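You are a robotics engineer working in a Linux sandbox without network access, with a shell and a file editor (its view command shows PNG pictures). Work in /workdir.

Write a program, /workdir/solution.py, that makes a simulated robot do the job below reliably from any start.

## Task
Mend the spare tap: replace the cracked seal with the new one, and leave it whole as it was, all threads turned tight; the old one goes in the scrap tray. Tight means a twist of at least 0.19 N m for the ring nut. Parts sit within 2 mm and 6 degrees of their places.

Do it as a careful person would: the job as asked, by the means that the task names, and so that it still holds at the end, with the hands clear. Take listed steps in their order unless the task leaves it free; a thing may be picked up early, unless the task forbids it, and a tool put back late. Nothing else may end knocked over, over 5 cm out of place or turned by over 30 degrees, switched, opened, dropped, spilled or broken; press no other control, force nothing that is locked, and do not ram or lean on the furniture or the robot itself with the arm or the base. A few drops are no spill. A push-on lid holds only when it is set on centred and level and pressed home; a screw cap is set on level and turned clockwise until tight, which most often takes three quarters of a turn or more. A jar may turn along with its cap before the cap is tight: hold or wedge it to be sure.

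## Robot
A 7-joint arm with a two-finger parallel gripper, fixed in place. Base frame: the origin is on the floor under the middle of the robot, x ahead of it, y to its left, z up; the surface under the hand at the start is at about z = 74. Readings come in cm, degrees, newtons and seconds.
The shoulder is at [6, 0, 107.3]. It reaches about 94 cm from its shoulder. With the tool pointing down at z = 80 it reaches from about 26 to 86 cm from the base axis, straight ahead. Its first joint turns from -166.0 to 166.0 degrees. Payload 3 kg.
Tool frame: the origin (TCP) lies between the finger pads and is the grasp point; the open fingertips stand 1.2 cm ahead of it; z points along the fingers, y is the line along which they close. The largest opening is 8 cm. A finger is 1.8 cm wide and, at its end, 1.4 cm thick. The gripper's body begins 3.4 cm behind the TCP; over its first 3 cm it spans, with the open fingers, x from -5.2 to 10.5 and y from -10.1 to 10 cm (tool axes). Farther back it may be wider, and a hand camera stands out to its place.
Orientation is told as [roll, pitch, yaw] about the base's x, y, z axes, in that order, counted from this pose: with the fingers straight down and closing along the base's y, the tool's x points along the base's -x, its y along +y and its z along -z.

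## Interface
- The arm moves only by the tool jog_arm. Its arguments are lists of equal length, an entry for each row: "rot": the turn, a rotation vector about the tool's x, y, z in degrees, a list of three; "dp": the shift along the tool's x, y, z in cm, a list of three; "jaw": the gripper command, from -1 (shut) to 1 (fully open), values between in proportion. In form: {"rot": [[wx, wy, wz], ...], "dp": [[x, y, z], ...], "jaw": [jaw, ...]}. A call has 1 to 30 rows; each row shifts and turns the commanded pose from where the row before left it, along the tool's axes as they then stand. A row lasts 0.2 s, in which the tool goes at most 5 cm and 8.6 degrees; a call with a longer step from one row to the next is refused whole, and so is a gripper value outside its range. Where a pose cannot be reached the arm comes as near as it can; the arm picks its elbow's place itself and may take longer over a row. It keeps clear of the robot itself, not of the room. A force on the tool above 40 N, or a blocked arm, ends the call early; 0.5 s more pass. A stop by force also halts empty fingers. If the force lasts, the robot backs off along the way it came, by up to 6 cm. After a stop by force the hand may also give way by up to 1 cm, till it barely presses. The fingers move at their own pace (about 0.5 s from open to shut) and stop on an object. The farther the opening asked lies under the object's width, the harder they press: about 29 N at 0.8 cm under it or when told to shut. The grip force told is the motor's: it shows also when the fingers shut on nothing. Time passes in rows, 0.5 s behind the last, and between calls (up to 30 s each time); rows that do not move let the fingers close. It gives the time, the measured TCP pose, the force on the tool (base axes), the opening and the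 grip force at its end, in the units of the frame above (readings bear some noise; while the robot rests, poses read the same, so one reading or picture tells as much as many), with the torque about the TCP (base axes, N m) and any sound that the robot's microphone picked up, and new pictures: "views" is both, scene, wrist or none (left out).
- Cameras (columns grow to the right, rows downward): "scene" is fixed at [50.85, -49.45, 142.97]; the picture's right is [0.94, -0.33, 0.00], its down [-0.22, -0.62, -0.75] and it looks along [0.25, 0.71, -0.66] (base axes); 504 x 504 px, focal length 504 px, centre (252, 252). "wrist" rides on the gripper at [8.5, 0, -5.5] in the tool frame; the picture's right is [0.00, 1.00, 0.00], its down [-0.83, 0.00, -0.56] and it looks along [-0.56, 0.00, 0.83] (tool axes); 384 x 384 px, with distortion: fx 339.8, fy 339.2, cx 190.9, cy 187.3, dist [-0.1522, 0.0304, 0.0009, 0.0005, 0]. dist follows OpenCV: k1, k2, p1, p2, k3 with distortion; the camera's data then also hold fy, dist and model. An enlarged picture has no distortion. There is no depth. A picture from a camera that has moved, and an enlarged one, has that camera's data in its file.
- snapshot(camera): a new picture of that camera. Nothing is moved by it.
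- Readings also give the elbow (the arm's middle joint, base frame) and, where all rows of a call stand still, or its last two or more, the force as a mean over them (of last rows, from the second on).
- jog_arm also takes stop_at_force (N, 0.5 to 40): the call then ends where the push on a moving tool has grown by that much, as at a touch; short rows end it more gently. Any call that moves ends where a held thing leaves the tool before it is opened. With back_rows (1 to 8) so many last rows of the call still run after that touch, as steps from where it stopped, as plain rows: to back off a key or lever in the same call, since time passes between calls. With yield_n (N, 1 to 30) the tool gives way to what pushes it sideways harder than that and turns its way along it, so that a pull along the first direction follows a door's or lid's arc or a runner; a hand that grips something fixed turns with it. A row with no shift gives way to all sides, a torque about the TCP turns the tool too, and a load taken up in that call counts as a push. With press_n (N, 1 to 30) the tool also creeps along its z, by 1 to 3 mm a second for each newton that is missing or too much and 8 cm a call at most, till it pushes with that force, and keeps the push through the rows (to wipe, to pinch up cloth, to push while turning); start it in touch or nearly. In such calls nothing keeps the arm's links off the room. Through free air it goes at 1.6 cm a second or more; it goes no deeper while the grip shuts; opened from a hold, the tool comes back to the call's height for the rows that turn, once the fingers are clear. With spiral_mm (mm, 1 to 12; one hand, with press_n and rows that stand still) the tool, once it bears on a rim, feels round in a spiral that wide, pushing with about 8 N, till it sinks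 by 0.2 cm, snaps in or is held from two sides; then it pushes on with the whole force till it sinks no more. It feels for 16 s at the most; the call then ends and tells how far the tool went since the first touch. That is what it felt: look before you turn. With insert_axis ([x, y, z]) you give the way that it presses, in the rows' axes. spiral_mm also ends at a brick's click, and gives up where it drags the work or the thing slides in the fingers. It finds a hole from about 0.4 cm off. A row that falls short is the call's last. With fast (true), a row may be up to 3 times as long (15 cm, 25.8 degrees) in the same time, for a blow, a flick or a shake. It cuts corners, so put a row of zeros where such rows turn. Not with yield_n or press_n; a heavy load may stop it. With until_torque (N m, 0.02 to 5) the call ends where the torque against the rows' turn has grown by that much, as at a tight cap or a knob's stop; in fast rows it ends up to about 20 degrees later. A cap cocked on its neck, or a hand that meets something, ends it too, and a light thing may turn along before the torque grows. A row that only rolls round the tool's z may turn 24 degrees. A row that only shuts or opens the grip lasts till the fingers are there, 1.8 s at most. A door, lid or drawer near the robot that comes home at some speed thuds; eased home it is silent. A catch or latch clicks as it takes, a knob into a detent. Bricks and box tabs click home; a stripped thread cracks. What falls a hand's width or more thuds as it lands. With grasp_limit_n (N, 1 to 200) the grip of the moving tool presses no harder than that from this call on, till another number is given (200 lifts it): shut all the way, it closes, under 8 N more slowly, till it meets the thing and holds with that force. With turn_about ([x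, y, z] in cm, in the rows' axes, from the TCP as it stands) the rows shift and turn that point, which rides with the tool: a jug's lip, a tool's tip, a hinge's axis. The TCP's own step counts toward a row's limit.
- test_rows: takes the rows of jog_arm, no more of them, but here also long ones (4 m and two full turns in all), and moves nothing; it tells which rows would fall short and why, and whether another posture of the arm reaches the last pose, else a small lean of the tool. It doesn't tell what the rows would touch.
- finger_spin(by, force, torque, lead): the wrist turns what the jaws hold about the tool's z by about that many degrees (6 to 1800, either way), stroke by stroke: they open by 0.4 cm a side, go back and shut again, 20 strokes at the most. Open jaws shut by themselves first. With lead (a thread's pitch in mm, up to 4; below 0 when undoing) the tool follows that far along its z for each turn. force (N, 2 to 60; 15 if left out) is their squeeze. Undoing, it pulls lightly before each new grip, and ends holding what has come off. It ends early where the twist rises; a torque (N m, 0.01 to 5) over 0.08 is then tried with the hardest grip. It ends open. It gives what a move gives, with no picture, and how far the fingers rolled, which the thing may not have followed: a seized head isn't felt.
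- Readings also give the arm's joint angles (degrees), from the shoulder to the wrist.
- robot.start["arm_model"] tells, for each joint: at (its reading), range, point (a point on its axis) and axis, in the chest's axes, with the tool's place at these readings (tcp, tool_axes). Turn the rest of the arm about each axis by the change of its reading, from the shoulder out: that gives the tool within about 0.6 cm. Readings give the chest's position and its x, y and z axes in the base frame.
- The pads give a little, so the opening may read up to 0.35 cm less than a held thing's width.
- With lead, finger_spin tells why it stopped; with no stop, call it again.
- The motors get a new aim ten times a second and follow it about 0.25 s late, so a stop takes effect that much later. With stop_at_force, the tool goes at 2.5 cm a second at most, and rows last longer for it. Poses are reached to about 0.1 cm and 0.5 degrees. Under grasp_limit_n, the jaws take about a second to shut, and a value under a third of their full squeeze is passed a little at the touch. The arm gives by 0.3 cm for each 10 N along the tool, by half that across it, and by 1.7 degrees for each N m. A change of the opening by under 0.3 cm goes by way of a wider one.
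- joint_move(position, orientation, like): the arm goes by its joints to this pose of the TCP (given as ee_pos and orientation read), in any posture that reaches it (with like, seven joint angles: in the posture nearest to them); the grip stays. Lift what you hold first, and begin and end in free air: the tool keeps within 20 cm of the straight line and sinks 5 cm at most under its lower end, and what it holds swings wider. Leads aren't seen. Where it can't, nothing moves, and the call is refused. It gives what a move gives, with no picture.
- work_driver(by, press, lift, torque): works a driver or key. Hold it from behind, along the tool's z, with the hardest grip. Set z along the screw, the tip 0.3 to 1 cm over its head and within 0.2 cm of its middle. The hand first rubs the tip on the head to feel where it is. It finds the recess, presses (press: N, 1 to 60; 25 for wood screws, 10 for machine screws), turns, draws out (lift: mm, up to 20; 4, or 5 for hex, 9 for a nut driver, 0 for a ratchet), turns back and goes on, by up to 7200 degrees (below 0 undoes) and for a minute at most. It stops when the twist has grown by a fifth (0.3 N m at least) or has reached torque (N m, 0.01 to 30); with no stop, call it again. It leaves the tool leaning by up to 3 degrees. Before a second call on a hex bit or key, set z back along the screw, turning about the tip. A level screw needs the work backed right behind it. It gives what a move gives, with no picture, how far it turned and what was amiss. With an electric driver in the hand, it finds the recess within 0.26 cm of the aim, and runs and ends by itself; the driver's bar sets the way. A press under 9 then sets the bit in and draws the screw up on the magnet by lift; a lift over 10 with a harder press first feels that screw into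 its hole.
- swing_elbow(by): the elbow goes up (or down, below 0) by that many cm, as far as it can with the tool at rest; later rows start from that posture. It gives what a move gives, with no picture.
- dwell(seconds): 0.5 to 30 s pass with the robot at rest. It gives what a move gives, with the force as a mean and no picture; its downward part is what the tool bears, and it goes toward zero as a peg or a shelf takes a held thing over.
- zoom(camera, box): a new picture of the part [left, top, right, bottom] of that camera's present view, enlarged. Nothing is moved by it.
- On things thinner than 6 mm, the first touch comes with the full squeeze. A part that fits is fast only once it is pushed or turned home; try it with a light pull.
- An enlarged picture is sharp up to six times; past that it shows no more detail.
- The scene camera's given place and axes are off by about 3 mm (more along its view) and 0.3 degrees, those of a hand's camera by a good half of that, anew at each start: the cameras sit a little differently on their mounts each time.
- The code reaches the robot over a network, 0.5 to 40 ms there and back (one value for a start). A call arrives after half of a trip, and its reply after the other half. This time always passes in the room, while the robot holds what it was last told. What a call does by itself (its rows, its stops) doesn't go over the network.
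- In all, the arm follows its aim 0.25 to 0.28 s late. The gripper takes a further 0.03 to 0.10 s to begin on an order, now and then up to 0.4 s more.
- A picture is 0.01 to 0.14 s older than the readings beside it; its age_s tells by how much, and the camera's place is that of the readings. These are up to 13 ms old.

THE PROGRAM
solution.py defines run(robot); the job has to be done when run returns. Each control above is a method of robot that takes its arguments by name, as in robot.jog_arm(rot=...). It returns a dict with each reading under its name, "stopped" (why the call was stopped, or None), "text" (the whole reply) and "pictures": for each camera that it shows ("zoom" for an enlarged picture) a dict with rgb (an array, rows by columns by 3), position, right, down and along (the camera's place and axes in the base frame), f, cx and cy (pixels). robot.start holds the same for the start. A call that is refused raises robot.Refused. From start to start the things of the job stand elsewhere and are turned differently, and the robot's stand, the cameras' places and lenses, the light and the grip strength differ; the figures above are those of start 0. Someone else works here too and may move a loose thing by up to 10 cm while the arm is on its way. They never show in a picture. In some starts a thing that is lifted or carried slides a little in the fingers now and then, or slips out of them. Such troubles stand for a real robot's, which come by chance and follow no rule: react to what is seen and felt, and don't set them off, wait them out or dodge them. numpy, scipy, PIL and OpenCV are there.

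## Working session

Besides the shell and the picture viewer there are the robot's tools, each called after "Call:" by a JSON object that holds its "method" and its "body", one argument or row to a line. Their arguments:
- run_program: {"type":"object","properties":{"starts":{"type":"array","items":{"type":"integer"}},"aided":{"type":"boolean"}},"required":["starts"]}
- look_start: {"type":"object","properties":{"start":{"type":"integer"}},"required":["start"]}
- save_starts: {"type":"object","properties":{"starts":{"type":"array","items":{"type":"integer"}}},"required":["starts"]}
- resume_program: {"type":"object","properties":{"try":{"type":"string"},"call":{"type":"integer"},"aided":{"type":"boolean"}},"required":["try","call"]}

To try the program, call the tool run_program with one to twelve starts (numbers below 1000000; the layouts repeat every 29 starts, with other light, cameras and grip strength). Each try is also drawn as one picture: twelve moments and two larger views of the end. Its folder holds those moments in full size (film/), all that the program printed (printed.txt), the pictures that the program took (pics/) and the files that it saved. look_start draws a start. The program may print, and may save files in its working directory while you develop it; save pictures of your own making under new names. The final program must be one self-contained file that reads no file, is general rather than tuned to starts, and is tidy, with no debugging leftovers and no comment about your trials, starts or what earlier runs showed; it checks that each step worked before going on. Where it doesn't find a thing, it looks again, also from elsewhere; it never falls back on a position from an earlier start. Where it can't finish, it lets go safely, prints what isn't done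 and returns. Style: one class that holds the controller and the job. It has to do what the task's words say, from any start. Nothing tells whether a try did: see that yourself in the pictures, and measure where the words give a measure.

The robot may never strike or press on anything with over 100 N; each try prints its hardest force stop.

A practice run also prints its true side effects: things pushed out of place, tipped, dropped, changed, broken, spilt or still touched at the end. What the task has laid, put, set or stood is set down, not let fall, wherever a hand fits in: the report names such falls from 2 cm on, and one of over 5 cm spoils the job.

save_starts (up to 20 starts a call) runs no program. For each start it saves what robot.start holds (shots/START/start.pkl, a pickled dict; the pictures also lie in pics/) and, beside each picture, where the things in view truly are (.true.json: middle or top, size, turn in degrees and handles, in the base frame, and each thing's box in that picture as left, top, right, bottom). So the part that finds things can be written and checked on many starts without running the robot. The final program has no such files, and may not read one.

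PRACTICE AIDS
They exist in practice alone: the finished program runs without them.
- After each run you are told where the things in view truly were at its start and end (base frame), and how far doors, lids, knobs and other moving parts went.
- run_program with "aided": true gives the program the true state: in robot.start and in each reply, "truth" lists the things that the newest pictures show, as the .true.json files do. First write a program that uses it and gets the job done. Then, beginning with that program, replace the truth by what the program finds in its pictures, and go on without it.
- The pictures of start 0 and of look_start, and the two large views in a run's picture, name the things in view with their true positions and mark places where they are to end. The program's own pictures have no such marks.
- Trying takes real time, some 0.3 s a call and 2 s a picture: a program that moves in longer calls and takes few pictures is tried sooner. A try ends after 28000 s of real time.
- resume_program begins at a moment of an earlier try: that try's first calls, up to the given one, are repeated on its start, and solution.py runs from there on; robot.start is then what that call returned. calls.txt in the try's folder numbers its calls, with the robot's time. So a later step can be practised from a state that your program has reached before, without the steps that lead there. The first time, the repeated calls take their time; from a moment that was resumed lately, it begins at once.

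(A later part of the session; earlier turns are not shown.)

```bash
cd /workdir && sed -n 1,500p src/e_class.py
```

```text
# ---------------------------------------------------------------- the robot at work

class TapMender:
    """Drives the arm and does the job. A step that goes wrong raises RuntimeError; the hand is
    then emptied safely and the step begins again by looking where things are."""

    def __init__(self, robot):
        self.robot = robot
        model, chest = robot.start['arm_model'], np.array(robot.start['chest position'])
        self.home = np.radians(model['at'])
        self.limits = np.radians(model['range'])
        self.joint_points = np.array(model['point']) + chest
        self.joint_axes = np.array(model['axis']) / np.linalg.norm(model['axis'], axis=1, keepdims=True)
        self.home_tool = np.array(model['tcp']) + chest, Rotation.from_matrix(np.transpose(model['tool_axes'])).as_matrix()
        self.shoulder = self.joint_points[0]

        self.table = TABLE_GUESS
        self.mount = np.zeros(6)        # the hand camera's shift and turn from its given place
        self.offsets = []               # the TCP as the camera's place gives it, less the TCP as read
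        self.offset = np.zeros(3)
        self.jaw = 1.0
        self.poses = {}                 # where the things were last seen or put
        self.lost = set()               # the parts that are not where they were
        self.held = None                # the name of the thing in the hand
        self.in_hand = None             # its pose in the tool frame
        self.bare = None                # map cells seen as bare table
        self.kept_free = []             # tool poses that nothing may be parked in the way of
        self.strange = None             # heights of the things that are not of this job
        self.read(robot.start)

    # ---- arm model

    def forward(self, joints):
        """The tool's pose, and a point on each joint's axis and its direction."""
        spin, shift, points, axes = LEVEL, np.zeros(3), [], []
        turns = Rotation.from_rotvec(self.joint_axes * (joints - self.home)[:, None]).as_matrix()
        for point, axis, step in zip(self.joint_points, self.joint_axes, turns):
            points.append(spin @ point + shift)
            axes.append(spin @ axis)
            shift, spin = shift + spin @ (point - step @ point), spin @ step
        return spin @ self.home_tool[0] + shift, spin @ self.home_tool[1], np.array(points), np.array(axes)

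    def solve(self, p, R, seed):
        """(strain, joints) for a tool pose, starting from the seed posture; strain is infinite if there is none."""
        joints, middle, half = np.array(seed), self.limits.mean(axis=1), np.ptp(self.limits, axis=1) / 2
        for count in range(60):
            tcp, axes, points, directions = self.forward(joints)
            error = np.r_[(p - tcp) / 30, Rotation.from_matrix(R @ axes.T).as_rotvec()]
            if count >= 25 and abs(error).max() < 1e-3:
                low_wrist = max(0, self.table + 11 - points[5, 2])
                return np.sum(((joints - middle) / half) ** 8) + 0.2 * joints[2] ** 2 + 0.2 * low_wrist, joints
            jacobian = np.r_[np.cross(directions, tcp - points).T / 30, directions.T]
            inverse = jacobian.T @ np.linalg.inv(jacobian @ jacobian.T + 1e-3 * np.eye(6))
            ease = -0.4 * ((joints - middle) / half) ** 7
            ease[2] -= 0.15 * joints[2]
            step = inverse @ error + (count < 25) * (ease - inverse @ jacobian @ ease)
            joints = np.clip(joints + step * 0.4 / max(0.4, abs(step).max()), *self.limits.T)
        return np.inf, joints

    def posture(self, p, R):
        """The least strained posture for a tool pose."""
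        wrists = ((0, -150), (0, -45), (0, 60), (-100, -40), (100, 30))
        seeds = [np.radians([self.bearing(p), 25, 0, 105, roll, 55, twist]) for roll, twist in wrists]
        return min((self.solve(p, R, seed) for seed in seeds), key=lambda found: found[0])

    def bearing(self, point):
        return azimuth_of(point - self.shoulder)

    # ---- motion

    def read(self, reply):
        self.reply = reply
        self.p = np.array(reply['ee_pos']) + self.offset
        self.R = turn('xyz', reply['orientation']) @ TOOL_DOWN
        self.joints = np.radians(reply['joint angles'])
        self.width = reply['width']

    def jog(self, spins, shifts, **options):
        """Runs rows, in as many calls as they need. Returns whether they all ran."""
        for first in range(0, len(spins), 30):
            rot, dp = (np.array(rows[first:first + 30], float).tolist() for rows in (spins, shifts))
            self.read(self.robot.jog_arm(rot=rot, dp=dp, jaw=[self.jaw] * len(rot), **options))
            self.check_grip()
            if self.reply['stopped']:
                return False
        return True

    def check_grip(self):
        if self.held and self.width < PARTS[self.held]['width'] - 0.7:
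            name, (origin, axes) = self.held, self.held_pose()
            self.held, self.poses[name] = None, (at_height(origin, self.table), turn('z', azimuth_of(axes[:, 0])))
            self.lost.add(name)
            raise RuntimeError(f'the {name} left the fingers')

    def rest(self, rows=3):
        self.jog(np.zeros((rows, 3)), np.zeros((rows, 3)))

    def line(self, p, R, step, spin=8.0, eased=True, rest=0, **options):
        """A straight move, at most step cm a row. Returns whether it ran to its end."""
        shift, rotvec = p - self.p, Rotation.from_matrix(self.R.T @ R).as_rotvec(degrees=True)
        count = max(1, int(np.ceil(max(np.linalg.norm(shift) / step, np.linalg.norm(rotvec) / spin) * (1.5 if eased else 1))))
        done = np.linspace(0, 1, count + 1)
        if eased:
            done = done * done * (3 - 2 * done)
        axes = self.R @ Rotation.from_rotvec(np.outer(done, rotvec), degrees=True).as_matrix()
        parts = np.r_[np.diff(done), np.zeros(rest)][:, None]
        shifts = np.r_[shift @ axes[:-1], np.zeros((rest, 3))]
        return self.jog(rotvec * parts, shifts * parts, **options)

    def move(self, p, R, step=4.5, **options):
        if not self.line(p, R, step, **options):
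            raise RuntimeError(f"the arm was stopped on its way ({self.reply['stopped']})")

    def settle(self, p, R, within=0.05):
        """Takes up what is left of the way to a pose; the last bit by halves, as the joints stick."""
        for _ in range(5):
            off = p - self.p
            if abs(off).max() < within and angle_between(self.R, R) < 10 * within:
                return
            self.move(p - np.clip(0.4 * off, -0.06, 0.06), R, 2.0)
        if np.linalg.norm(self.p - p) > 0.4 or angle_between(self.R, R) > 2.5:
            raise RuntimeError('the arm cannot reach its place')

    def feel(self, p, R, force, step=0.5):
        """Moves slowly and stops at a touch. Returns whether there was one."""
        return not self.line(p, R, step, eased=False, stop_at_force=force)

    def give_way(self):
        """Shifts the tool away from whatever pushes it sideways. Returns whether something did."""
        self.rest()
        for count in range(4):
            push = at_height(self.reply['mean force'], 0)
            size = np.linalg.norm(push)
            if size < 1.5:
                return count > 0
            self.move(self.p + push * (1 / STIFFNESS + 0.015 / size), self.R, rest=3)
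        return True

    def rise(self, z):
        if self.p[2] < z - 0.5:
            self.move(at_height(self.p, z), self.R, 3.0 if self.held else 4.5)

    def travel(self, p, R):
        """Takes the tool over the top of everything and straight down to a pose."""
        if np.linalg.norm((p - self.p)[:2]) > 1.5 or angle_between(self.R, R) > 10:
            top = at_height(p, max(p[2], self.table + (22.5 if self.held == 'spout' else 21.5)))
            if not (self.needs_swing(top, R) and self.swing_over(p, R)):
                self.rise(min(top[2], self.table + 22.5))
                self.move(top, R, 3.5 if self.held else 4.5)
                if not self.arrived(top, R) and not (self.held != 'spout' and self.swing_over(p, R)):
                    raise RuntimeError('the arm cannot reach its place')
        self.move(p, R, rest=2)

    def arrived(self, p, R):
        return np.linalg.norm(self.p - p) < 1.2 and angle_between(self.R, R) < 5

    def needs_swing(self, p, R):
        """Whether to go by the joints. The spout never does: its glide ring lies loose on it."""
        if self.held in (None, 'spout'):
            return self.held is None
        return angle_between(self.R, R) > 70 or abs(self.posture(p, R)[1] - self.joints)[4] > np.radians(100)

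    def swing_over(self, p, R):
        """Goes by the joints to a good posture high over p. Returns whether it could."""
        self.rise(self.table + 25)
        for height in self.table + np.array([25, 29, 33]):
            top = at_height(p, max(p[2], height))
            strain, joints = self.posture(top, R)
            if strain == np.inf:
                return False
            path = [self.forward(q)[:2] for q in np.linspace(self.joints, joints, 15)]
            if min((hand_points(8) @ axes.T + tcp)[:, 2].min() for tcp, axes in path) > self.table + DOTS_TOP + 2.5:
                break
            self.rise(height + 4)
        orientation = Rotation.from_matrix(R @ TOOL_DOWN).as_euler('xyz', degrees=True)
        try:
            self.read(self.robot.joint_move(position=(top - self.offset).tolist(), orientation=orientation.tolist(),
                                            like=np.degrees(joints).tolist()))
        except self.robot.Refused:
            return False
        self.check_grip()
        if self.reply['stopped']:
            raise RuntimeError(f"the arm was stopped on its way ({self.reply['stopped']})")
        return True

    def open(self, opening=8.0):
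        self.held, self.jaw = None, min(1.0, opening / 4 - 1)
        if abs(self.width - opening) > 0.15:
            self.rest(1)

    def squeeze(self, force):
        self.jaw = -1.0
        self.jog([(0, 0, 0)], [(0, 0, 0)], grasp_limit_n=force)

    # ---- looking

    def view(self, picture, on_hand=True):
        """A picture with its camera, the hand camera's mount being allowed for."""
        origin = np.array(picture['position'], float)
        axes = Rotation.from_matrix(np.transpose([picture['right'], picture['down'], picture['along']])).as_matrix()
        view = dict(rgb=picture['rgb'], origin=origin, axes=axes, dist=picture.get('dist', np.zeros(5)),
                    focal=np.array([picture['f'], picture.get('fy', picture['f'])]),
                    centre=np.array([picture['cx'], picture['cy']]))
        return self.remounted(view, self.mount) if on_hand else view

    @staticmethod
    def remounted(view, mount):
        return dict(view, origin=view['origin'] + view['axes'] @ mount[:3],
                    axes=view['axes'] @ Rotation.from_rotvec(mount[3:], degrees=True).as_matrix())

    def hand_view(self, reply, kind):
        picture = reply['pictures'][kind]
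        self.offsets.append(picture['position'] - self.R @ CAMERA - self.reply['ee_pos'])
        self.offset = np.median(self.offsets, axis=0)
        self.read(self.reply)
        return self.view(picture)

    def photo(self):
        return self.hand_view(self.robot.snapshot(camera='wrist'), 'wrist')

    def close_up(self, point, radius):
        """An enlarged picture of the hand camera round a point."""
        axes = self.R @ np.transpose([(0, 1, 0), np.cross(SIGHT, (0, 1, 0)), SIGHT])
        camera = dict(self.view(self.robot.start['pictures']['wrist']), origin=self.p + self.R @ CAMERA, axes=axes)
        size = len(camera['rgb'])
        half = int(np.clip(radius * camera['focal'][0] / np.linalg.norm(point - camera['origin']), size / 12, size / 2))
        x, y = np.clip(project(camera, point), half, size - half).astype(int).tolist()
        return self.hand_view(self.robot.zoom(camera='wrist', box=[x - half, y - half, x + half, y + half]), 'zoom')

    def look_from(self, point, distance, swing=0.0):
        """Points the hand camera steeply at a point, from that far."""
        for tilt, aside in ((-15, swing), (0, swing), (15, swing / 2), (30, 0)):
            R = hand(self.bearing(point) + aside, tilt)
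            p = point - R @ (CAMERA + distance * SIGHT)
            p[2] = max(p[2], self.table + 25)
            if self.posture(p, R)[0] < 1 and (self.strange is None or self.clearance(p, R) > 2):
                break
        self.travel(p, R)

    # ---- the room

    def heights(self, without=()):
        """The room map: how high things stand over the table, cell by cell."""
        heights = self.strange
        for name, (origin, axes) in self.poses.items():
            if name != self.held and name not in {*without, *self.lost} and not ('body' in without and self.on_tap(name)):
                for start, end, half, top in BOXES[name]:
                    corners = np.array([(x, y, z) for x in (start, end) for y in (-half, half) for z in (0, top)]) @ axes.T + origin
                    heights = fill_hull(heights, corners, corners[:, 2].max() - self.table)
        return heights

    def clearance(self, p, R, opening=8.0, without=()):
        """The sideways gap between the hand and the room, for one TCP place or for many."""
        skin, heights = hand_points(opening) @ R.T, self.heights(without)
        places = np.asarray(p)
        levels = np.floor(2 * (skin[:, 2] + places[..., 2].min() - self.table - 0.3)) / 2
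        levels = np.clip(np.where(levels > 4, levels // 2 * 2, levels), 0, 40)
        gaps = [distance_from(heights > level)[cells(places[..., None, :] + skin[levels == level])].min(axis=-1)
                for level in np.unique(levels)]
        return np.min(gaps, axis=0)

    def map_room(self, views):
        """Marks all that was never seen as bare table, and is no thing of the job, as tall."""
        bare = np.max([to_map(view, table_mask(view), self.table) for view in views], axis=0) > 0.5
        self.strange = np.zeros(bare.shape, np.float32)
        known = distance_from(self.heights() > 0) < 2.0
        labels = cv2.connectedComponents((bare | known).astype(np.uint8), connectivity=4)[1]
        top = labels == labels[cells(self.poses['body'][0])]
        places = np.stack(np.meshgrid(GRID, GRID, indexing='ij'), axis=-1)
        stand = circle(30, 0)[:, 0]
        air = (fill_hull(self.strange, np.r_[places[top], stand[:, :2]], 1) > 0) \
            & (distance_from(fill_hull(self.strange, places[top], 1) > 0) > -1.5)
        unknown = cv2.morphologyEx((~top & ~air).astype(np.uint8), cv2.MORPH_OPEN, np.ones((5, 5))) > 0
        self.bare = (top | ~air) & ~unknown
        self.strange = unknown * (11 - 1.2 * distance_from(unknown))

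    def roomiest(self, choices, opening, without):
        """Of some (cost, TCP, axes), the reachable one with the most room for the hand."""
        merits = [min(self.clearance(p, R, opening, without), 4) - cost for cost, p, R in choices]
        best = None
        for index in np.argsort(merits)[::-1]:
            if best and merits[index] < best[0]:
                break
            _, p, R = choices[index]
            merit = merits[index] - 2 * max(self.posture(p + lift * UP, R)[0] for lift in (0, 14))
            if merit > -np.inf and (not best or merit > best[0]):
                best = merit, p, R
        if not best:
            raise RuntimeError('the arm cannot reach its place')
        return best[1:]

    def slanted_grips(self, centre, tilt, reach, swings=range(-165, 181, 15)):
        """Choices of a slanted hand with its TCP at reach (along the fingers' bearing, up) from centre."""
        bearing = self.bearing(centre)
        return [(abs(wrap(swing + 50)) / 100, centre + reach[0] * heading(bearing + swing) + reach[1] * UP,
                 side_hand(bearing + swing, tilt)) for swing in swings]

    def shaft_grip(self):
        """The nearly level hand that holds a seal in its seat."""
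        choices = self.slanted_grips(self.seat('old seal')[0], 70, (-0.47, 0.87), range(-90, 91, 15))
        return self.roomiest(choices, 8, ('body',))

    def tray_grip(self):
        """The hand that lowers a seal, taken from its seat, into the tray."""
        return self.roomiest(self.slanted_grips(self.poses['tray'][0], 35, (-0.3, 2.9)), 6.3, ('tray',))

    def table_grip(self, name):
        """The tool pose that takes a part where it lies."""
        origin, axes = self.poses[name]
        grasp = np.array(PARTS[name]['grasp'], float)
        if name in ('lever', 'spout'):
            return origin + axes @ grasp, axes @ (hand(180) if name == 'lever' else hand(0, -16))
        if 'seal' in name:
            choices = self.slanted_grips(origin, 45, grasp[::2])
        else:
            choices = [(abs(swing - 45) / 150, origin + grasp, hand(self.bearing(origin) + swing))
                       for swing in range(-45, 136, 15)]
        return self.roomiest(choices, self.opening(name), (name,))

    @staticmethod
    def opening(name):
        return PARTS[name]['width'] + (3.5 if name == 'spout' else 1.9)

    def parking_place(self):
        """A pose on the bare table for the held part, out of the way of the hand's work on the seals."""
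        taken = self.heights()
        for p, R in self.kept_free:
            skin = hand_points(8) @ R.T + p
            taken = fill_hull(taken, skin[skin[:, 2] < self.table + BOXES[self.held][-1][3] + 2], 1)
        free = distance_from((taken > 0) | ~self.bare)
        axis, azimuth = self.poses['body'][0], azimuth_of(self.held_pose()[1][:, 0])
        spots = axis + np.array([(x, y, 0) for x in range(-44, 45, 2) for y in range(-44, 45, 2)])
        reach = np.linalg.norm((spots - self.shoulder)[:, :2], axis=1)
        slant = np.degrees(np.arccos(-self.in_hand[1][2, 2]))
        choices, attitude = [], turn('y', 45 - slant) if slant > 50 else LEVEL
        for swing in range(-60, 61, 20):
            axes = turn('z', azimuth + swing) @ attitude
            spots[:, 2] = self.table + depth_of(self.held, axes)
            room = free[cells(spots[:, None] + footprint(self.held) @ axes.T)].min(axis=1)
            merit = np.minimum(room, 4) + np.minimum(self.clearance(*self.tool_for((spots, axes))), 4) \
                - np.linalg.norm(spots - axis, axis=1) / 15 - abs(swing) / 80 - np.maximum(abs(reach - 57) - 11, 0) / 4
            for index in np.argsort(-merit)[:4]:
                strain = self.solve(*self.tool_for((spots[index], axes)), self.joints)[0]
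                if room[index] > 1 and strain < np.inf:
                    choices.append((merit[index] - 2 * strain, spots[index].copy(), axes))
        if not choices:
            raise RuntimeError(f'there is no room to lay the {self.held} down')
        return max(choices, key=lambda choice: choice[0])[1:]

    # ---- finding things

    def seat(self, name):
        origin, axes = self.poses['body']
        return origin + PARTS[name]['seat'] * UP, axes

    def on_tap(self, name):
        return name not in self.lost and np.linalg.norm((self.poses[name][0] - self.poses['body'][0])[:2]) < 1.5

    def held_pose(self):
        return self.p + self.R @ self.in_hand[0], self.R @ self.in_hand[1]

    def tool_for(self, pose):
        """The tool pose that brings the held part to a pose."""
        R = pose[1] @ self.in_hand[1].T
        return pose[0] - R @ self.in_hand[0], R

    def spot(self, views):
        """The tray's likeliest pose and the tap's likeliest poses, roughly, from wide views."""
        bare = dark = red = 0
        for view in views:
            table, colour = table_mask(view), log_colour(view, 1.0)
            if table.any():
                r, g, b = np.moveaxis(colour - np.median(colour[table], axis=0), 2, 0)
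                grey = (g < -0.25) & (abs(r - g - 0.1) < 0.3) & (abs(b - g - 0.15) < 0.3)
                bare = np.maximum(bare, to_map(view, table, self.table))
                dark = np.maximum(dark, to_map(view, grey, self.table + PLATE_TOP))
                red = np.maximum(red, to_map(view, (r - g > 0.6) & (g - b < 0.25), self.table + 1.5))
        tray = best_rectangles(red * (1 - bare), bare, 13, 11, 1)[0]
        plates = best_rectangles(dark * (1 - bare), bare, 12, 16, 4)
        plates.sort(key=lambda plate: max(0, np.linalg.norm(plate[0] - tray[0]) - 28) / 40 * (tray[2] > 0.2) - plate[2])
        poses = [(at_height(centre, self.table), turn('z', angle)) for centre, angle, _ in [tray] + plates]
        return poses[0] if tray[2] > 0.2 else None, poses[1:]

    def overview(self, bearing, swings):
        """Pictures from high up round a bearing, and one of the fixed camera."""
        views = []
        for swing in swings:
            self.travel(at_height(self.shoulder + 40 * heading(bearing + swing), self.table + 50), hand(bearing + 0.9 * swing))
            views.append(self.photo())
        return views + [self.view(self.robot.snapshot(camera='scene')['pictures']['scene'], on_hand=False)]

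    def find_tap(self):
        self.poses, self.strange = {}, None
        views = [self.view(self.robot.snapshot(camera='scene')['pictures']['scene'], on_hand=False), self.photo()]
        views = self.overview(self.bearing(self.spot(views)[1][0][0]), (20, -5, -32))
        tray, plates = self.spot(views)
        if tray is None:
            raise RuntimeError('the scrap tray is not to be seen')
        for (origin, _), swing in [(plate, swing) for plate in plates[:3] for swing in (0, 50)]:
            top = origin + DOTS_TOP * UP
            self.look_from(top, 24, swing)
            lever = self.lever_from_dots(self.close_up(top, 7), origin + PARTS['lever']['seat'] * UP, 5)
            if lever:
                break
        else:
            raise RuntimeError('the tap is not to be seen')
        self.poses = {'tray': tray, 'body': (at_height(lever[0], self.table), lever[1])}
        views.append(self.photo())
        self.calibrate()
        views.append(self.photo())
        self.poses.update({name: self.seat(name) for name in ('old seal', 'spout', 'nut', 'cover', 'lever')})
        self.track_plate(views[-1])
        self.survey = views

    def calibrate(self):
        """Finds the hand camera's mount and the height of the table from many views of the lever's dots."""
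        origin, axes = self.poses['body']
        bearing, self.mount, sightings = self.bearing(origin), np.zeros(6), []
        dots = origin + np.array([(0, -DOT_GAP / 2, DOTS_TOP), (0, DOT_GAP / 2, DOTS_TOP)]) @ axes.T
        for swing, outward, sideways, place in CALIBRATION_VIEWS:
            R = turn('z', bearing) @ turn('xy', (sideways, -outward)) @ hand(swing)
            p = dots.mean(axis=0) - R @ place
            if self.posture(p, R)[0] > 1:
                continue
            self.move(p, R, rest=4)
            view = self.close_up(dots.mean(axis=0), 2.2)
            seen = find_dots(view, dots.mean(axis=0), 2)
            if seen is not None:
                sightings.append((view, project(view, seen)))
        if len(sightings) < 5:
            raise RuntimeError("the lever's dots were seen too seldom")

        def misfit(x):
            errors = [x[6:] / (0.2, 0.2, 0.5, 0.2, 0.2, 0.2), [(np.linalg.norm(x[:3] - x[3:6]) - DOT_GAP) / 0.01]]
            for view, pixels in sightings:
                off = project(self.remounted(view, x[6:]), x[:6].reshape(2, 3)) - pixels
                errors.append(off.ravel() * np.linalg.norm(x[:3] - view['origin']) / view['focal'][0] / 0.015)
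            return np.concatenate(errors)

        fit = least_squares(misfit, np.r_[dots.ravel(), self.mount], loss='soft_l1', f_scale=2)
        if np.percentile(abs(fit.fun), 80) > 3:
            raise RuntimeError('the views of the lever do not agree')
        red, blue, self.mount = np.split(fit.x, [3, 6])
        self.table = (red[2] + blue[2]) / 2 - DOTS_TOP
        axes = turn('z', azimuth_of(blue - red) - 90)
        self.poses['body'] = at_height((red + blue) / 2 - LEVER_TOP * np.radians(LEVER_SAG) * axes[:, 0], self.table), axes
        self.calibration = fit

    def plan_room(self):
        """Finds the new seal, maps the room and keeps the places of the seals' moves free."""
        sightings = (pose for view in self.survey[:3] for pose in self.candidates('new seal', view, self.poses['body'][0], 46))
        for pose in sightings:
            self.poses['new seal'] = pose
            break
        self.map_room(self.survey)
        if 'new seal' not in self.poses:
            self.hunt('new seal')
        self.kept_free = [self.shaft_grip(), self.tray_grip(), self.table_grip('new seal')]

    def track_plate(self, view):
        """Follows the tap if it has been pushed or turned. Returns whether its plate was seen."""
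        old = self.poses['body']
        for reach, step, least in ((0.6, 0.15, 0.4), (12, 0.4, 0.55)):
            pose = search_outline(view, PLATE, old, LEVEL, (reach, reach, 0, 0, 0, 4 + 2 * reach), (step, step, 0, 0, 0, 2))[0]
            pose, share = fit_outline([view], unhidden(PLATE, view, pose, pose[0]), pose, LEVEL, (0.3, 0.3, 0, 0, 0, 2))
            if share > least:
                self.shift_tap((pose[0] if np.linalg.norm(pose[0] - old[0]) > 0.5 else old[0], pose[1]))
                return True
        return False

    def shift_tap(self, pose):
        origin, axes = self.poses['body']
        spin = turn('z', azimuth_of(pose[1][:, 0]) - azimuth_of(axes[:, 0]))
        for name in [name for name in self.poses if self.on_tap(name)]:
            self.poses[name] = pose[0] + self.poses[name][0] - origin, spin @ self.poses[name][1]

    def inspect_tap(self, azimuth=None):
        """Hovers over the tap, measures where it stands and returns a close picture of it."""
        for attempt in range(3):
            origin = self.poses['body'][0]
            R = hand(self.bearing(origin) + 45 - 50 * attempt if azimuth is None or attempt else azimuth)
            self.travel(origin + 23 * UP, R)
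            if not self.track_plate(self.photo()):
                self.look_from(origin, 42, 30 * attempt)
                self.track_plate(self.photo())
            elif np.linalg.norm(self.poses['body'][0] - origin) < 2:
                body = self.poses['body']
                view = self.close_up(body[0] + (DOTS_TOP if self.on_tap('lever') else 12.5) * UP, 4.5)
                if not self.on_tap('lever'):
                    pose = search_outline(view, CORE, body, LEVEL, (0.6, 0.6, 0, 0, 0, 0), (0.05,) * 6)[0]
                    pose, share = fit_outline([view], STEM, pose, LEVEL, (0.2, 0.2, 0, 0, 0, 0))
                    if share > 0.6:
                        self.shift_tap(pose)
                return view
        raise RuntimeError('the tap is not to be seen')

    @staticmethod
    def lever_from_dots(view, origin, reach):
        """The pose of the lever, if its dots are seen, standing within reach of origin at its height."""
        dots = find_dots(view, origin + LEVER_TOP * UP, reach)
```

```bash
cd /workdir && sed -n 500,1000p src/e_class.py
```

```text
        dots = find_dots(view, origin + LEVER_TOP * UP, reach)
        if dots is not None:
            return at_height(dots.mean(axis=0), origin[2]), turn('z', azimuth_of(dots[1] - dots[0]) - 90)

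    def recognise(self, name, view, pose, reach=1.5):
        """The pose of an upright part within reach of pose, at its height; or None."""
        if name == 'lever':
            found = self.lever_from_dots(view, pose[0], reach + 1)
            found = found and search_outline(view, LEVER, found, LEVEL, (0, 0, 0, 0, 0, 8), (0.03, 0, 0, 0, 0, 0.4))[0]
            return found and fit_outline([view], LEVER, found, LEVEL, (0.1, 0.1, 0, 0, 0, 1))[0]
        edges = PARTS[name]['edges']
        found = search_outline(view, edges, pose, LEVEL, (reach, reach, 0, 0, 0, 0), (0.1,) * 6)[0]
        found, share = fit_outline([view], edges, found, LEVEL, (0.1, 0.1, 0, 0, 0, 0))
        if share > 0.65 and right_colour(name, view, placed(circle(*PARTS[name]['face'])[:, 0], found)) > 0.55:
            return found

    def recognise_on_tap(self, name, view):
        """The pose of a part if it is the topmost on the tap, in or over its seat; or None."""
        tap, (origin, axes) = self.poses['body'][0], self.seat(name)
        if name == 'lever':
            found = self.recognise(name, view, (origin, axes), 0.5)
            return found and (found[0] - LEVER_TOP * np.radians(LEVER_SAG) * found[1][:, 0], found[1] @ turn('y', LEVER_SAG))
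        edges = unhidden(PARTS[name]['edges'], view, (origin, axes), tap)
        rise = 0.2 if 'seal' in name else 0.9
        found = search_outline(view, edges, (origin + 2 / 3 * rise * UP, axes), LEVEL, (0, 0, rise, 0, 0, 0), (0.1,) * 6)[0]
        found, share = fit_outline([view], edges, found, LEVEL, (0.05, 0.05, 0.1, 0, 0, 0))
        face = placed(unhidden(circle(*PARTS[name]['face']), view, found, tap)[:, 0], found)
        if share > (0.3 if 'seal' in name else 0.52) and right_colour(name, view, face) > 0.75:
            return found

    def floor_under(self, point):
        """The height of what a loose part lies on at that place."""
        for name, half, height in (('body', (6, 8), PLATE_TOP), ('tray', (6.5, 5.5), 0.4)):
            origin, axes = self.poses[name]
            if np.all(abs((point - origin) @ axes)[:2] < half):
                return self.table + height
        return self.table

    def candidates(self, name, view, centre, reach):
        """Rough poses, in a wide view, of things on the table that look like a part and are no other one."""
        edges, step = PARTS[name]['edges'], max(0.25, reach / 100)
        others = [pose[0] for other, pose in self.poses.items() if other != name and other in PARTS]
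        start = at_height(centre, self.table), self.poses.get(name, (centre, LEVEL))[1]
        table = table_mask(view)
        for pose in search_outline(view, edges[::3], start, LEVEL, (reach, reach, 0, 0, 0, 0), (step, step, 0, 0, 0, 0), 6):
            pose = search_outline(view, edges, pose, LEVEL, (0.5, 0.5, 0, 0, 0, 0), (0.1, 0.1, 0, 0, 0, 0))[0]
            lying = sample(table, project(view, pose[0] + circle(5, 0)[:, 0])).mean() > 0.3 or self.floor_under(pose[0]) > self.table
            if lying and right_colour(name, view, placed(circle(*PARTS[name]['face'])[:, 0], pose)) > 0.35 and min(np.linalg.norm(pose[0] - other) for other in others) > 2:
                yield pose

    def hunt(self, name):
        """Looks for a part that is not where it was, from ever higher and other sides."""
        self.lost.add(name)
        tap = self.poses['body'][0]
        last = self.poses.get(name, self.poses['tray'])[0]
        for centre, distance, swing in ((last, 34, 20), (last, 45, 70), (tap, 48, -30), (self.poses['tray'][0], 48, 20)):
            centre = at_height(centre, self.table)
            self.look_from(centre, distance, swing)
            wide = self.photo()
            for origin, axes in self.candidates(name, wide, centre, 0.5 * distance):
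                pose = at_height(origin, self.floor_under(origin)), axes
                found = self.recognise(name, self.close_up(pose[0] + UP, 5), pose)
                if found:
                    self.poses[name] = found
                    self.lost.discard(name)
                    if name == 'spout':
                        self.aim_pipe(wide, 180)
                    return
        raise RuntimeError(f'the {name} is not to be seen')

    def aim_pipe(self, view, reach):
        """Measures which way the spout points, within reach degrees of what was thought."""
        pose = search_outline(view, PIPE, self.poses['spout'], LEVEL, (0, 0, 0, 0, 0, reach), (0.1, 0, 0, 0, 0, 1))[0]
        self.poses['spout'] = fit_outline([view], PIPE, pose, LEVEL, (0, 0, 0, 0, 0, 1))[0]

    def confirm(self, name):
        """Whether a loose part is seen near where it should be; its pose is then brought up to date."""
        view = self.close_up(self.poses[name][0] + BOXES[name][0][3] * UP, 5)
        found = self.recognise(name, view, self.poses[name])
        if found:
            self.poses[name] = found
            if name == 'spout':
                self.aim_pipe(view, 25)
        return bool(found)

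    def seen_on_tap(self, name):
        """Whether a part is the topmost on the tap; its pose is then brought up to date."""
        origin, axes = self.poses['body']
        first = azimuth_of(axes[:, 0]) + 180 if name == 'lever' else self.bearing(origin) + 45
        for azimuth in (first, self.bearing(origin) - 20, self.bearing(origin) + 110):
            view = self.inspect_tap(azimuth)
            if 'seal' in name:
                view = self.close_up(self.seat(name)[0] + UP, 4.5)
            found = self.recognise_on_tap(name, view)
            if found:
                self.poses[name] = found
                if name == 'spout':
                    self.aim_pipe(self.photo(), 180)
                return True
        return False

    def locate(self, name):
        """Makes sure where a part is that was last known on the tap, or is lost."""
        if name not in self.lost and not self.on_tap(name):
            return
        near = np.linalg.norm((self.poses[name][0] - self.poses['body'][0])[:2]) < 8
        if not (near and self.seen_on_tap(name)):
            self.lost.add(name)
            self.hunt(name)
        self.lost.discard(name)

    # ---- handling

    def grasp(self, name, p, R, without):
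        """Comes straight down on a part and shuts the fingers on it."""
        self.open(8 if self.on_tap(name) and 'seal' in name else self.opening(name))
        gap = 1.5 if self.clearance(p, R, self.width, without) > 1.5 else 18
        self.move(p + min(self.p[2] - p[2], gap + BOXES[name][0][3]) * UP, R)
        self.settle(at_height(p, self.p[2]), R, 0.15)
        if self.feel(p, R, 8) and self.p[2] > p[2] + 0.2:
            raise RuntimeError(f'the hand met something on its way down to the {name}')
        self.settle(p, R, 0.06)
        self.squeeze(PARTS[name]['squeeze'])
        self.take_hold(name)

    def take_hold(self, name):
        if abs(self.width - PARTS[name]['width']) > 0.35:
            raise RuntimeError(f'the fingers shut to {self.width:.1f} cm instead of on the {name}')
        origin, axes = self.poses[name]
        if name != 'lever':
            axes = turn('z', azimuth_of(self.R[:, 1]) - 90)
        self.held, self.in_hand = name, (self.R.T @ (origin - self.p) * (1, 0, 1), self.R.T @ axes)

    def measure_hold(self):
        """Sees how the held part sits in the fingers."""
        name, pose = self.held, self.held_pose()
        edges = PARTS[name].get('held', PARTS[name]['edges'])
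        view = self.photo() if name in ('lever', 'spout') else self.close_up(pose[0] + UP, 3.6)
        frame = turn('z', azimuth_of(self.R[:, 1]) - 90)
        spread, least = (0.1, 0.05, 0.3, 0.5, 2, name == 'lever'), 0.35
        if name != 'lever':
            found = search_outline(view, edges, pose, frame, (0.8, 0, 1.0, 0, 15, 0), (0.1, 0.1, 0.1, 0, 3, 0))[0]
        elif abs(search_outline(view, DOTS, pose, frame, (0, 0.08, 1, 0, 0, 0), (0.04,) * 6)[0][0][2] - pose[0][2]) < 0.18:
            found, spread, least = pose, (0.005, 0.05, 0.005, 0.3, 0.1, 1), 0.15
        else:
            origin, axes = search_outline(view, DOTS, pose, frame, (1, 0.08, 1, 0, 0, 0), (0.04,) * 6)[0]
            top, axes = search_outline(view, raised(LEVER, -LEVER_TOP), (origin + LEVER_TOP * axes[:, 2], axes), frame,
                                       (0, 0, 0, 0, 20, 6), (0.03, 0, 0, 0, 0.5, 0.5))[0]
            found = top - LEVER_TOP * axes[:, 2], axes
        found, share = fit_outline([view], edges, found, frame, spread)
        if share < least:
            raise RuntimeError(f'the {name} is not seen as it should sit in the fingers')
        self.in_hand = self.R.T @ (found[0] - self.p), self.R.T @ found[1]

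    def pick_up(self, name):
        """Takes a loose part from wherever it lies now."""
        for _ in range(4):
            p, R = self.table_grip(name)
            self.open(self.opening(name))
            self.travel(p + (8 if self.clearance(p + 8 * UP, R) > 1.5 else 18) * UP, R)
            before = self.poses[name][0]
            if not self.confirm(name):
                self.hunt(name)
                continue
            if name in ('lever', 'spout') or np.linalg.norm(self.poses[name][0] - before) > 1:
                p, near = self.table_grip(name)
                if angle_between(near, R) > 25:
                    continue
                R = near
            else:
                p = p + self.poses[name][0] - before
            self.grasp(name, p, R, (name,))
            return
        raise RuntimeError(f'the {name} was not found again')

    def held_height(self):
        return self.held_pose()[0][2] - self.table

    def slide_to(self, height, force, step):
        """Moves the held part up or down the tap, giving way sideways. Returns whether nothing stopped it."""
        for _ in range(5):
            if not self.feel(self.p + (height - self.held_height()) * UP, self.R, force, step):
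                return True
            if not self.give_way():
                break
        return False

    def lift_off(self):
        """Draws the held part straight up until it is clear of the stem."""
        if self.held_height() < STEM_TOP + 0.5 and not self.slide_to(STEM_TOP + 1, 9, 0.5):
            raise RuntimeError(f'the {self.held} sticks on the tap')

    def release(self, opening):
        """Opens the fingers and draws the hand up."""
        name, self.poses[self.held] = self.held, self.held_pose()
        self.open(opening)
        self.move(self.p + 8 * UP, self.R, 2.2, rest=1)
        return name

    def park(self):
        """Sets the held part down on a free place of the table."""
        for _ in range(3):
            spot, axes = self.parking_place()
            p, R = self.tool_for((spot, axes))
            self.travel(p + 6 * UP, R)
            self.measure_hold()
            p, R = self.tool_for((spot, axes))
            if not self.feel(p + 0.8 * UP, R, 5) and self.feel(p - 0.8 * UP, R, 4, 0.15):
                break
            self.strange = fill_hull(self.strange, spot + circle(6, 0)[:, 0], 11)
        else:
            raise RuntimeError(f'no free place was found for the {self.held}')
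        name = self.release(self.opening(self.held))
        self.poses[name] = at_height(self.poses[name][0], self.table), turn('z', azimuth_of(axes[:, 0]))
        if not self.confirm(name):
            self.hunt(name)

    def lower_onto_tap(self, axes, depth):
        """Threads the held part over the shaft until its underside is depth over the table, or
        rests on something that near to it. Where it catches, it is tried a little to the side."""
        part = PARTS[self.held]

        def tool_at(height, aside=(0, 0)):
            return self.tool_for((self.poses['body'][0] + axes @ (*aside, height), axes))

        self.travel(*tool_at(STEM_TOP + 2))
        self.measure_hold()
        self.settle(*tool_at(STEM_TOP + 0.8), 0.1)
        if part['entry'] < STEM_TOP and self.feel(*tool_at(part['entry'] + 0.6), 6, 0.4):
            raise RuntimeError(f'the {self.held} met the top of the tap')
        for aside in NUDGES:
            self.settle(*tool_at(part['entry'] + 0.4, aside))
            if self.slide_to(max(depth, part['entry'] - 2), 6, 0.2) and depth < part['entry'] - 2:
                self.give_way()
                self.slide_to(depth, 7, 0.4)
            if self.held_height() < depth + 0.3:
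                return
            self.slide_to(part['entry'] + 0.6, 9, 0.5)
            self.measure_hold()
        raise RuntimeError(f'the {self.held} does not go down on the tap')

    def press_home(self, force, doubt=0.25):
        """Sets the held part, which is just over its seat, firmly down on it."""
        seat = PARTS[self.held]['seat']
        for _ in range(3):
            if self.slide_to(seat - 0.6 - doubt, force, 0.12):
                raise RuntimeError(f'no seat is felt under the {self.held}')
            if self.held_height() < seat + doubt:
                return
        raise RuntimeError(f'the {self.held} stands proud of its seat')

    # ---- the nut

    def twist(self, angle, lead, step=24, **options):
        """Lets the fingers move, then rolls the tool, clockwise from above if angle is positive."""
        count = max(1, int(np.ceil(abs(angle) / step)))
        parts = np.r_[0, np.full(count, angle / count)]
        return self.jog(np.outer(parts, UP), np.outer(parts * lead / 360, UP), **options)

    def roll_of_hand(self):
        """The hand's turn from the arm's bearing, counted through the wrist's own range."""
        return wrap(azimuth_of(self.R[:, 1]) - 90 - self.bearing(self.p) - sum(STROKE) / 2) + sum(STROKE) / 2

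    def reach_back(self, roll):
        """Opens the fingers and rolls them round the nut to a new turn."""
        self.jaw = 0.5
        self.twist(self.roll_of_hand() - roll, 0)
        nut = self.poses['nut'][0]
        self.move(at_height(nut, max(nut[2], self.seat('nut')[0][2]) + PARTS['nut']['grasp'][2]), hand(self.bearing(nut) + roll))

    def turn_nut(self, angle, force, lead=PITCH, **options):
        """Grips and turns the nut and keeps count of its height. Returns whether it went all the way."""
        before, self.jaw = self.roll_of_hand(), -1.0
        done = self.twist(angle, lead, grasp_limit_n=force, **options)
        if abs(self.width - PARTS['nut']['width']) > 0.35:
            raise RuntimeError(f'the fingers shut to {self.width:.1f} cm instead of on the nut')
        origin, axes = self.poses['nut']
        self.poses['nut'] = origin + (self.roll_of_hand() - before) / 360 * PITCH * UP, axes
        return done

    def nut_is_free(self):
        """Gives the nut a light pull."""
        p, R = self.p, self.R
        self.squeeze(25)
        self.rest()
        before = self.reply['mean force'][2]
        self.move(p + 0.3 * UP, R, 0.2, rest=3)
        if abs(self.reply['mean force'][2] - before) < 3:
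            self.poses['nut'] = self.poses['nut'][0] + self.p - p, self.poses['nut'][1]
            return True
        self.move(p, R)
        return False

    def unscrew_nut(self):
        self.held = None
        for stroke in range(16):
            self.reach_back(STROKE[0])
            if not self.turn_nut(STROKE[0] - STROKE[1], 200 if stroke < 2 else 15):
                raise RuntimeError(f"the hand was stopped while undoing the nut ({self.reply['stopped']})")
            if self.poses['nut'][0][2] > self.seat('nut')[0][2] + 0.85 and self.nut_is_free():
                self.take_hold('nut')
                return
        raise RuntimeError('the nut does not come off its thread')

    def screw_on_nut(self):
        """Runs the nut down its thread and turns it tight."""
        for stroke in range(16):
            if not self.turn_nut(self.roll_of_hand() - STROKE[0], 15, until_torque=0.12) and self.tighten_nut():
                return
            self.reach_back(STROKE[1])
        raise RuntimeError('the nut does not come tight')

    def tighten_nut(self):
        """Turns on with the hardest grip. Returns whether the nut bore well over the twist asked for."""
        self.reach_back(STROKE[1] - 60)
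        self.squeeze(200)
        slack, borne = self.reply['torque'][2], 0
        for _ in range(14):
            self.turn_nut(6, 200, lead=0, step=3)
            twist = self.reply['torque'][2] - slack
            borne += twist > 1.25 * TIGHT
            if twist > 2.2 * TIGHT or borne >= 5:
                return True
        return False

    # ---- the steps of the job

    def take_off(self, name):
        """Takes the topmost part off the tap and lays it on the table."""
        self.locate(name)
        if not self.on_tap(name):
            self.pick_up(name)
        else:
            origin, axes = self.poses[name]
            if name == 'spout':
                p, R = self.table_grip(name)
                self.travel(p + 13 * UP, R)
            elif name == 'lever':
                p, R = placed(PARTS[name]['grasp'], (origin, axes)), hand(azimuth_of(axes[:, 0]) + 180)
                self.travel(at_height(p, self.p[2]), R)
            else:
                p, R = origin + PARTS[name]['grasp'], hand(azimuth_of(self.R[:, 1]) - 90)
            self.grasp(name, p, R, ('body',))
            if name == 'nut':
                self.unscrew_nut()
            self.lift_off()
        self.park()

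    def scrap_old_seal(self):
        name = 'old seal'
        self.locate(name)
        if self.on_tap(name):
            self.poses[name] = self.seat(name)
            p, R = self.shaft_grip()
            self.open()
            self.travel(p + 16 * UP, R)
            self.grasp(name, p, R, ('body',))
            self.lift_off()
        else:
            self.pick_up(name)
        for _ in range(3):
            p, R = self.tray_grip()
            self.travel(p + 17 * UP, R)
            if self.follow_tray() < 1.5:
                break
        self.measure_hold()
        R = self.R
        p = self.poses['tray'][0] + 2.4 * UP - R @ (self.in_hand[0] + self.in_hand[1][:, 2] / 2)
        self.move(p + 5 * UP, R)
        if self.feel(p + 0.6 * UP, R, 5) or not self.feel(p - 1.8 * UP, R, 2.5, 0.15):
            raise RuntimeError('the floor of the tray was not felt where it should be')
        self.release(6.3)
        self.poses[name] = at_height(self.poses[name][0], self.table + 0.4), LEVEL
        if not self.confirm(name):
            self.hunt(name)
        if not self.in_tray(name):
            raise RuntimeError('the old seal does not lie in the tray')

    def in_tray(self, name):
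        origin, axes = self.poses['tray']
        return np.all(abs((self.poses[name][0] - origin) @ axes) < (4.5, 3.5, 1.5))

    def follow_tray(self):
        """Finds the tray from where the hand is, or else from higher up. Returns how far it has moved."""
        old = self.poses['tray']
        for distance in (0, 45, 55):
            if distance:
                self.rise(self.table + distance - 12)
            view = self.photo()
            for reach, spin in ((1.6, 12), (12, 45)):
                pose = search_outline(view, TRAY[::2], old, LEVEL, (reach, reach, 0, 0, 0, spin), (0.4, 0.4, 0, 0, 0, 4))[0]
                pose, share = fit_outline([view], TRAY, pose, LEVEL, (0.3, 0.3, 0, 0, 0, 2))
                r, g, b = sample(log_colour(view, 1), project(view, rectangle(10, 8, 1, 10)[:, 0] @ pose[1].T + pose[0])).T
                if share > 0.35 and np.mean(r - g > 0.5) > 0.55:
                    self.poses['tray'] = pose
                    return np.linalg.norm(pose[0] - old[0])
        raise RuntimeError('the scrap tray is not to be seen')

    def fit_new_seal(self):
        """The seal can be picked off the table only with a steep hand and seated only with a level
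        one, so the hand swings round it, lightly held, once the shaft keeps it upright."""
        name = 'new seal'
        self.locate(name)
        if not self.on_tap(name):
            self.inspect_tap()
            self.pick_up(name)
            level = self.shaft_grip()[1]
            azimuth = azimuth_of(level[:, 2])
            self.lower_onto_tap(turn('z', azimuth + 180), 9.6)
            centre = self.held_pose()[0] + UP / 2
            pivot = self.R.T @ (centre - self.p)
            self.squeeze(4)
            for tilt in (55, 66, 78, 70):
                R = side_hand(azimuth, tilt)
                self.move(centre - R @ pivot, R, spin=4)
            self.squeeze(8)
            self.in_hand = pivot - R.T @ UP / 2, R.T @ turn('z', azimuth + 180)
            self.give_way()
            self.slide_to(PARTS[name]['seat'] + 1, 6, 0.3)
            self.press_home(3, 0.9)
            self.release(8)
        self.check_seated(name)

    def put_on(self, name):
        """Takes a part from the table and sets it in its seat; one left on the tap by a failed attempt comes off first."""
        self.locate(name)
        if self.on_tap(name) and (name == 'nut' or not self.seated(name)):
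            self.take_off(name)
        if not self.on_tap(name):
            self.pick_up(name)
            body = self.poses['body']
            if name in ('lever', 'spout'):
                axes = body[1]
            else:
                axes = turn('z', self.bearing(body[0]) + 135) if name == 'nut' else turn('z', azimuth_of(self.R[:, 1]) - 90)
            if name == 'nut':
                self.lower_onto_tap(axes, 12.3)
                self.poses[name], self.held = self.held_pose(), None
                self.screw_on_nut()
                self.take_hold(name)
            else:
                self.lower_onto_tap(axes, PARTS[name]['seat'] + 0.3)
                self.press_home(7)
            self.release(self.opening(name))
        self.check_seated(name)

    def seated(self, name):
        (origin, axes), (place, square) = self.poses[name], self.seat(name)
        if name in ('lever', 'spout') and abs(wrap(azimuth_of(axes[:, 0]) - azimuth_of(square[:, 0]))) > 5:
            return False
        return 'seal' in name or abs(origin[2] - place[2]) < 0.4

    def check_seated(self, name):
        if not self.seen_on_tap(name):
            raise RuntimeError(f'the {name} is not seen on the tap')
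        if not self.seated(name):
            raise RuntimeError(f'the {name} does not sit as it should')

    def clear_hand(self):
        """Lays down whatever is held and lifts the open hand out of the work."""
        try:
            if self.held:
                if np.linalg.norm((self.held_pose()[0] - self.poses['body'][0])[:2]) < 2:
                    self.lift_off()
                self.park()
        except RuntimeError as trouble:
            print(f'While emptying the hand: {trouble}')
            if self.held:
                self.lost.add(self.held)
                self.poses[self.held], self.held = self.held_pose(), None
                self.feel(at_height(self.p, self.table + 1.3), self.R, 4, 0.3)
        self.open(min(8.0, self.width + 2.5))
        self.line(at_height(self.p, max(self.p[2], self.table + 24)), self.R, 2.0)

    def steps(self):
        steps = [('find the tap', self.find_tap), ('look the table over', self.plan_room)]
        steps += [(f'take off the {name}', partial(self.take_off, name)) for name in ('lever', 'cover', 'nut', 'spout')]
        steps += [('put the old seal in the tray', self.scrap_old_seal), ('fit the new seal', self.fit_new_seal)]
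        return steps + [(f'put back the {name}', partial(self.put_on, name)) for name in ('spout', 'nut', 'cover', 'lever')]

    def work(self):
        steps = self.steps()
        for index, (words, step) in enumerate(steps):
            for attempt in range(ATTEMPTS):
                try:
                    if attempt and index > 1:
                        self.inspect_tap()
                    step()
                    break
                except (RuntimeError, self.robot.Refused) as trouble:
                    print(f'Trying to {words}: {trouble}')
                    self.clear_hand()
            else:
                print('Not done: ' + '; '.join(words for words, _ in steps[index:]))
                return
        self.clear_hand()
        print('The tap is whole again with its new seal, and the old seal lies in the tray.')


def run(robot):
    TapMender(robot).work()
```

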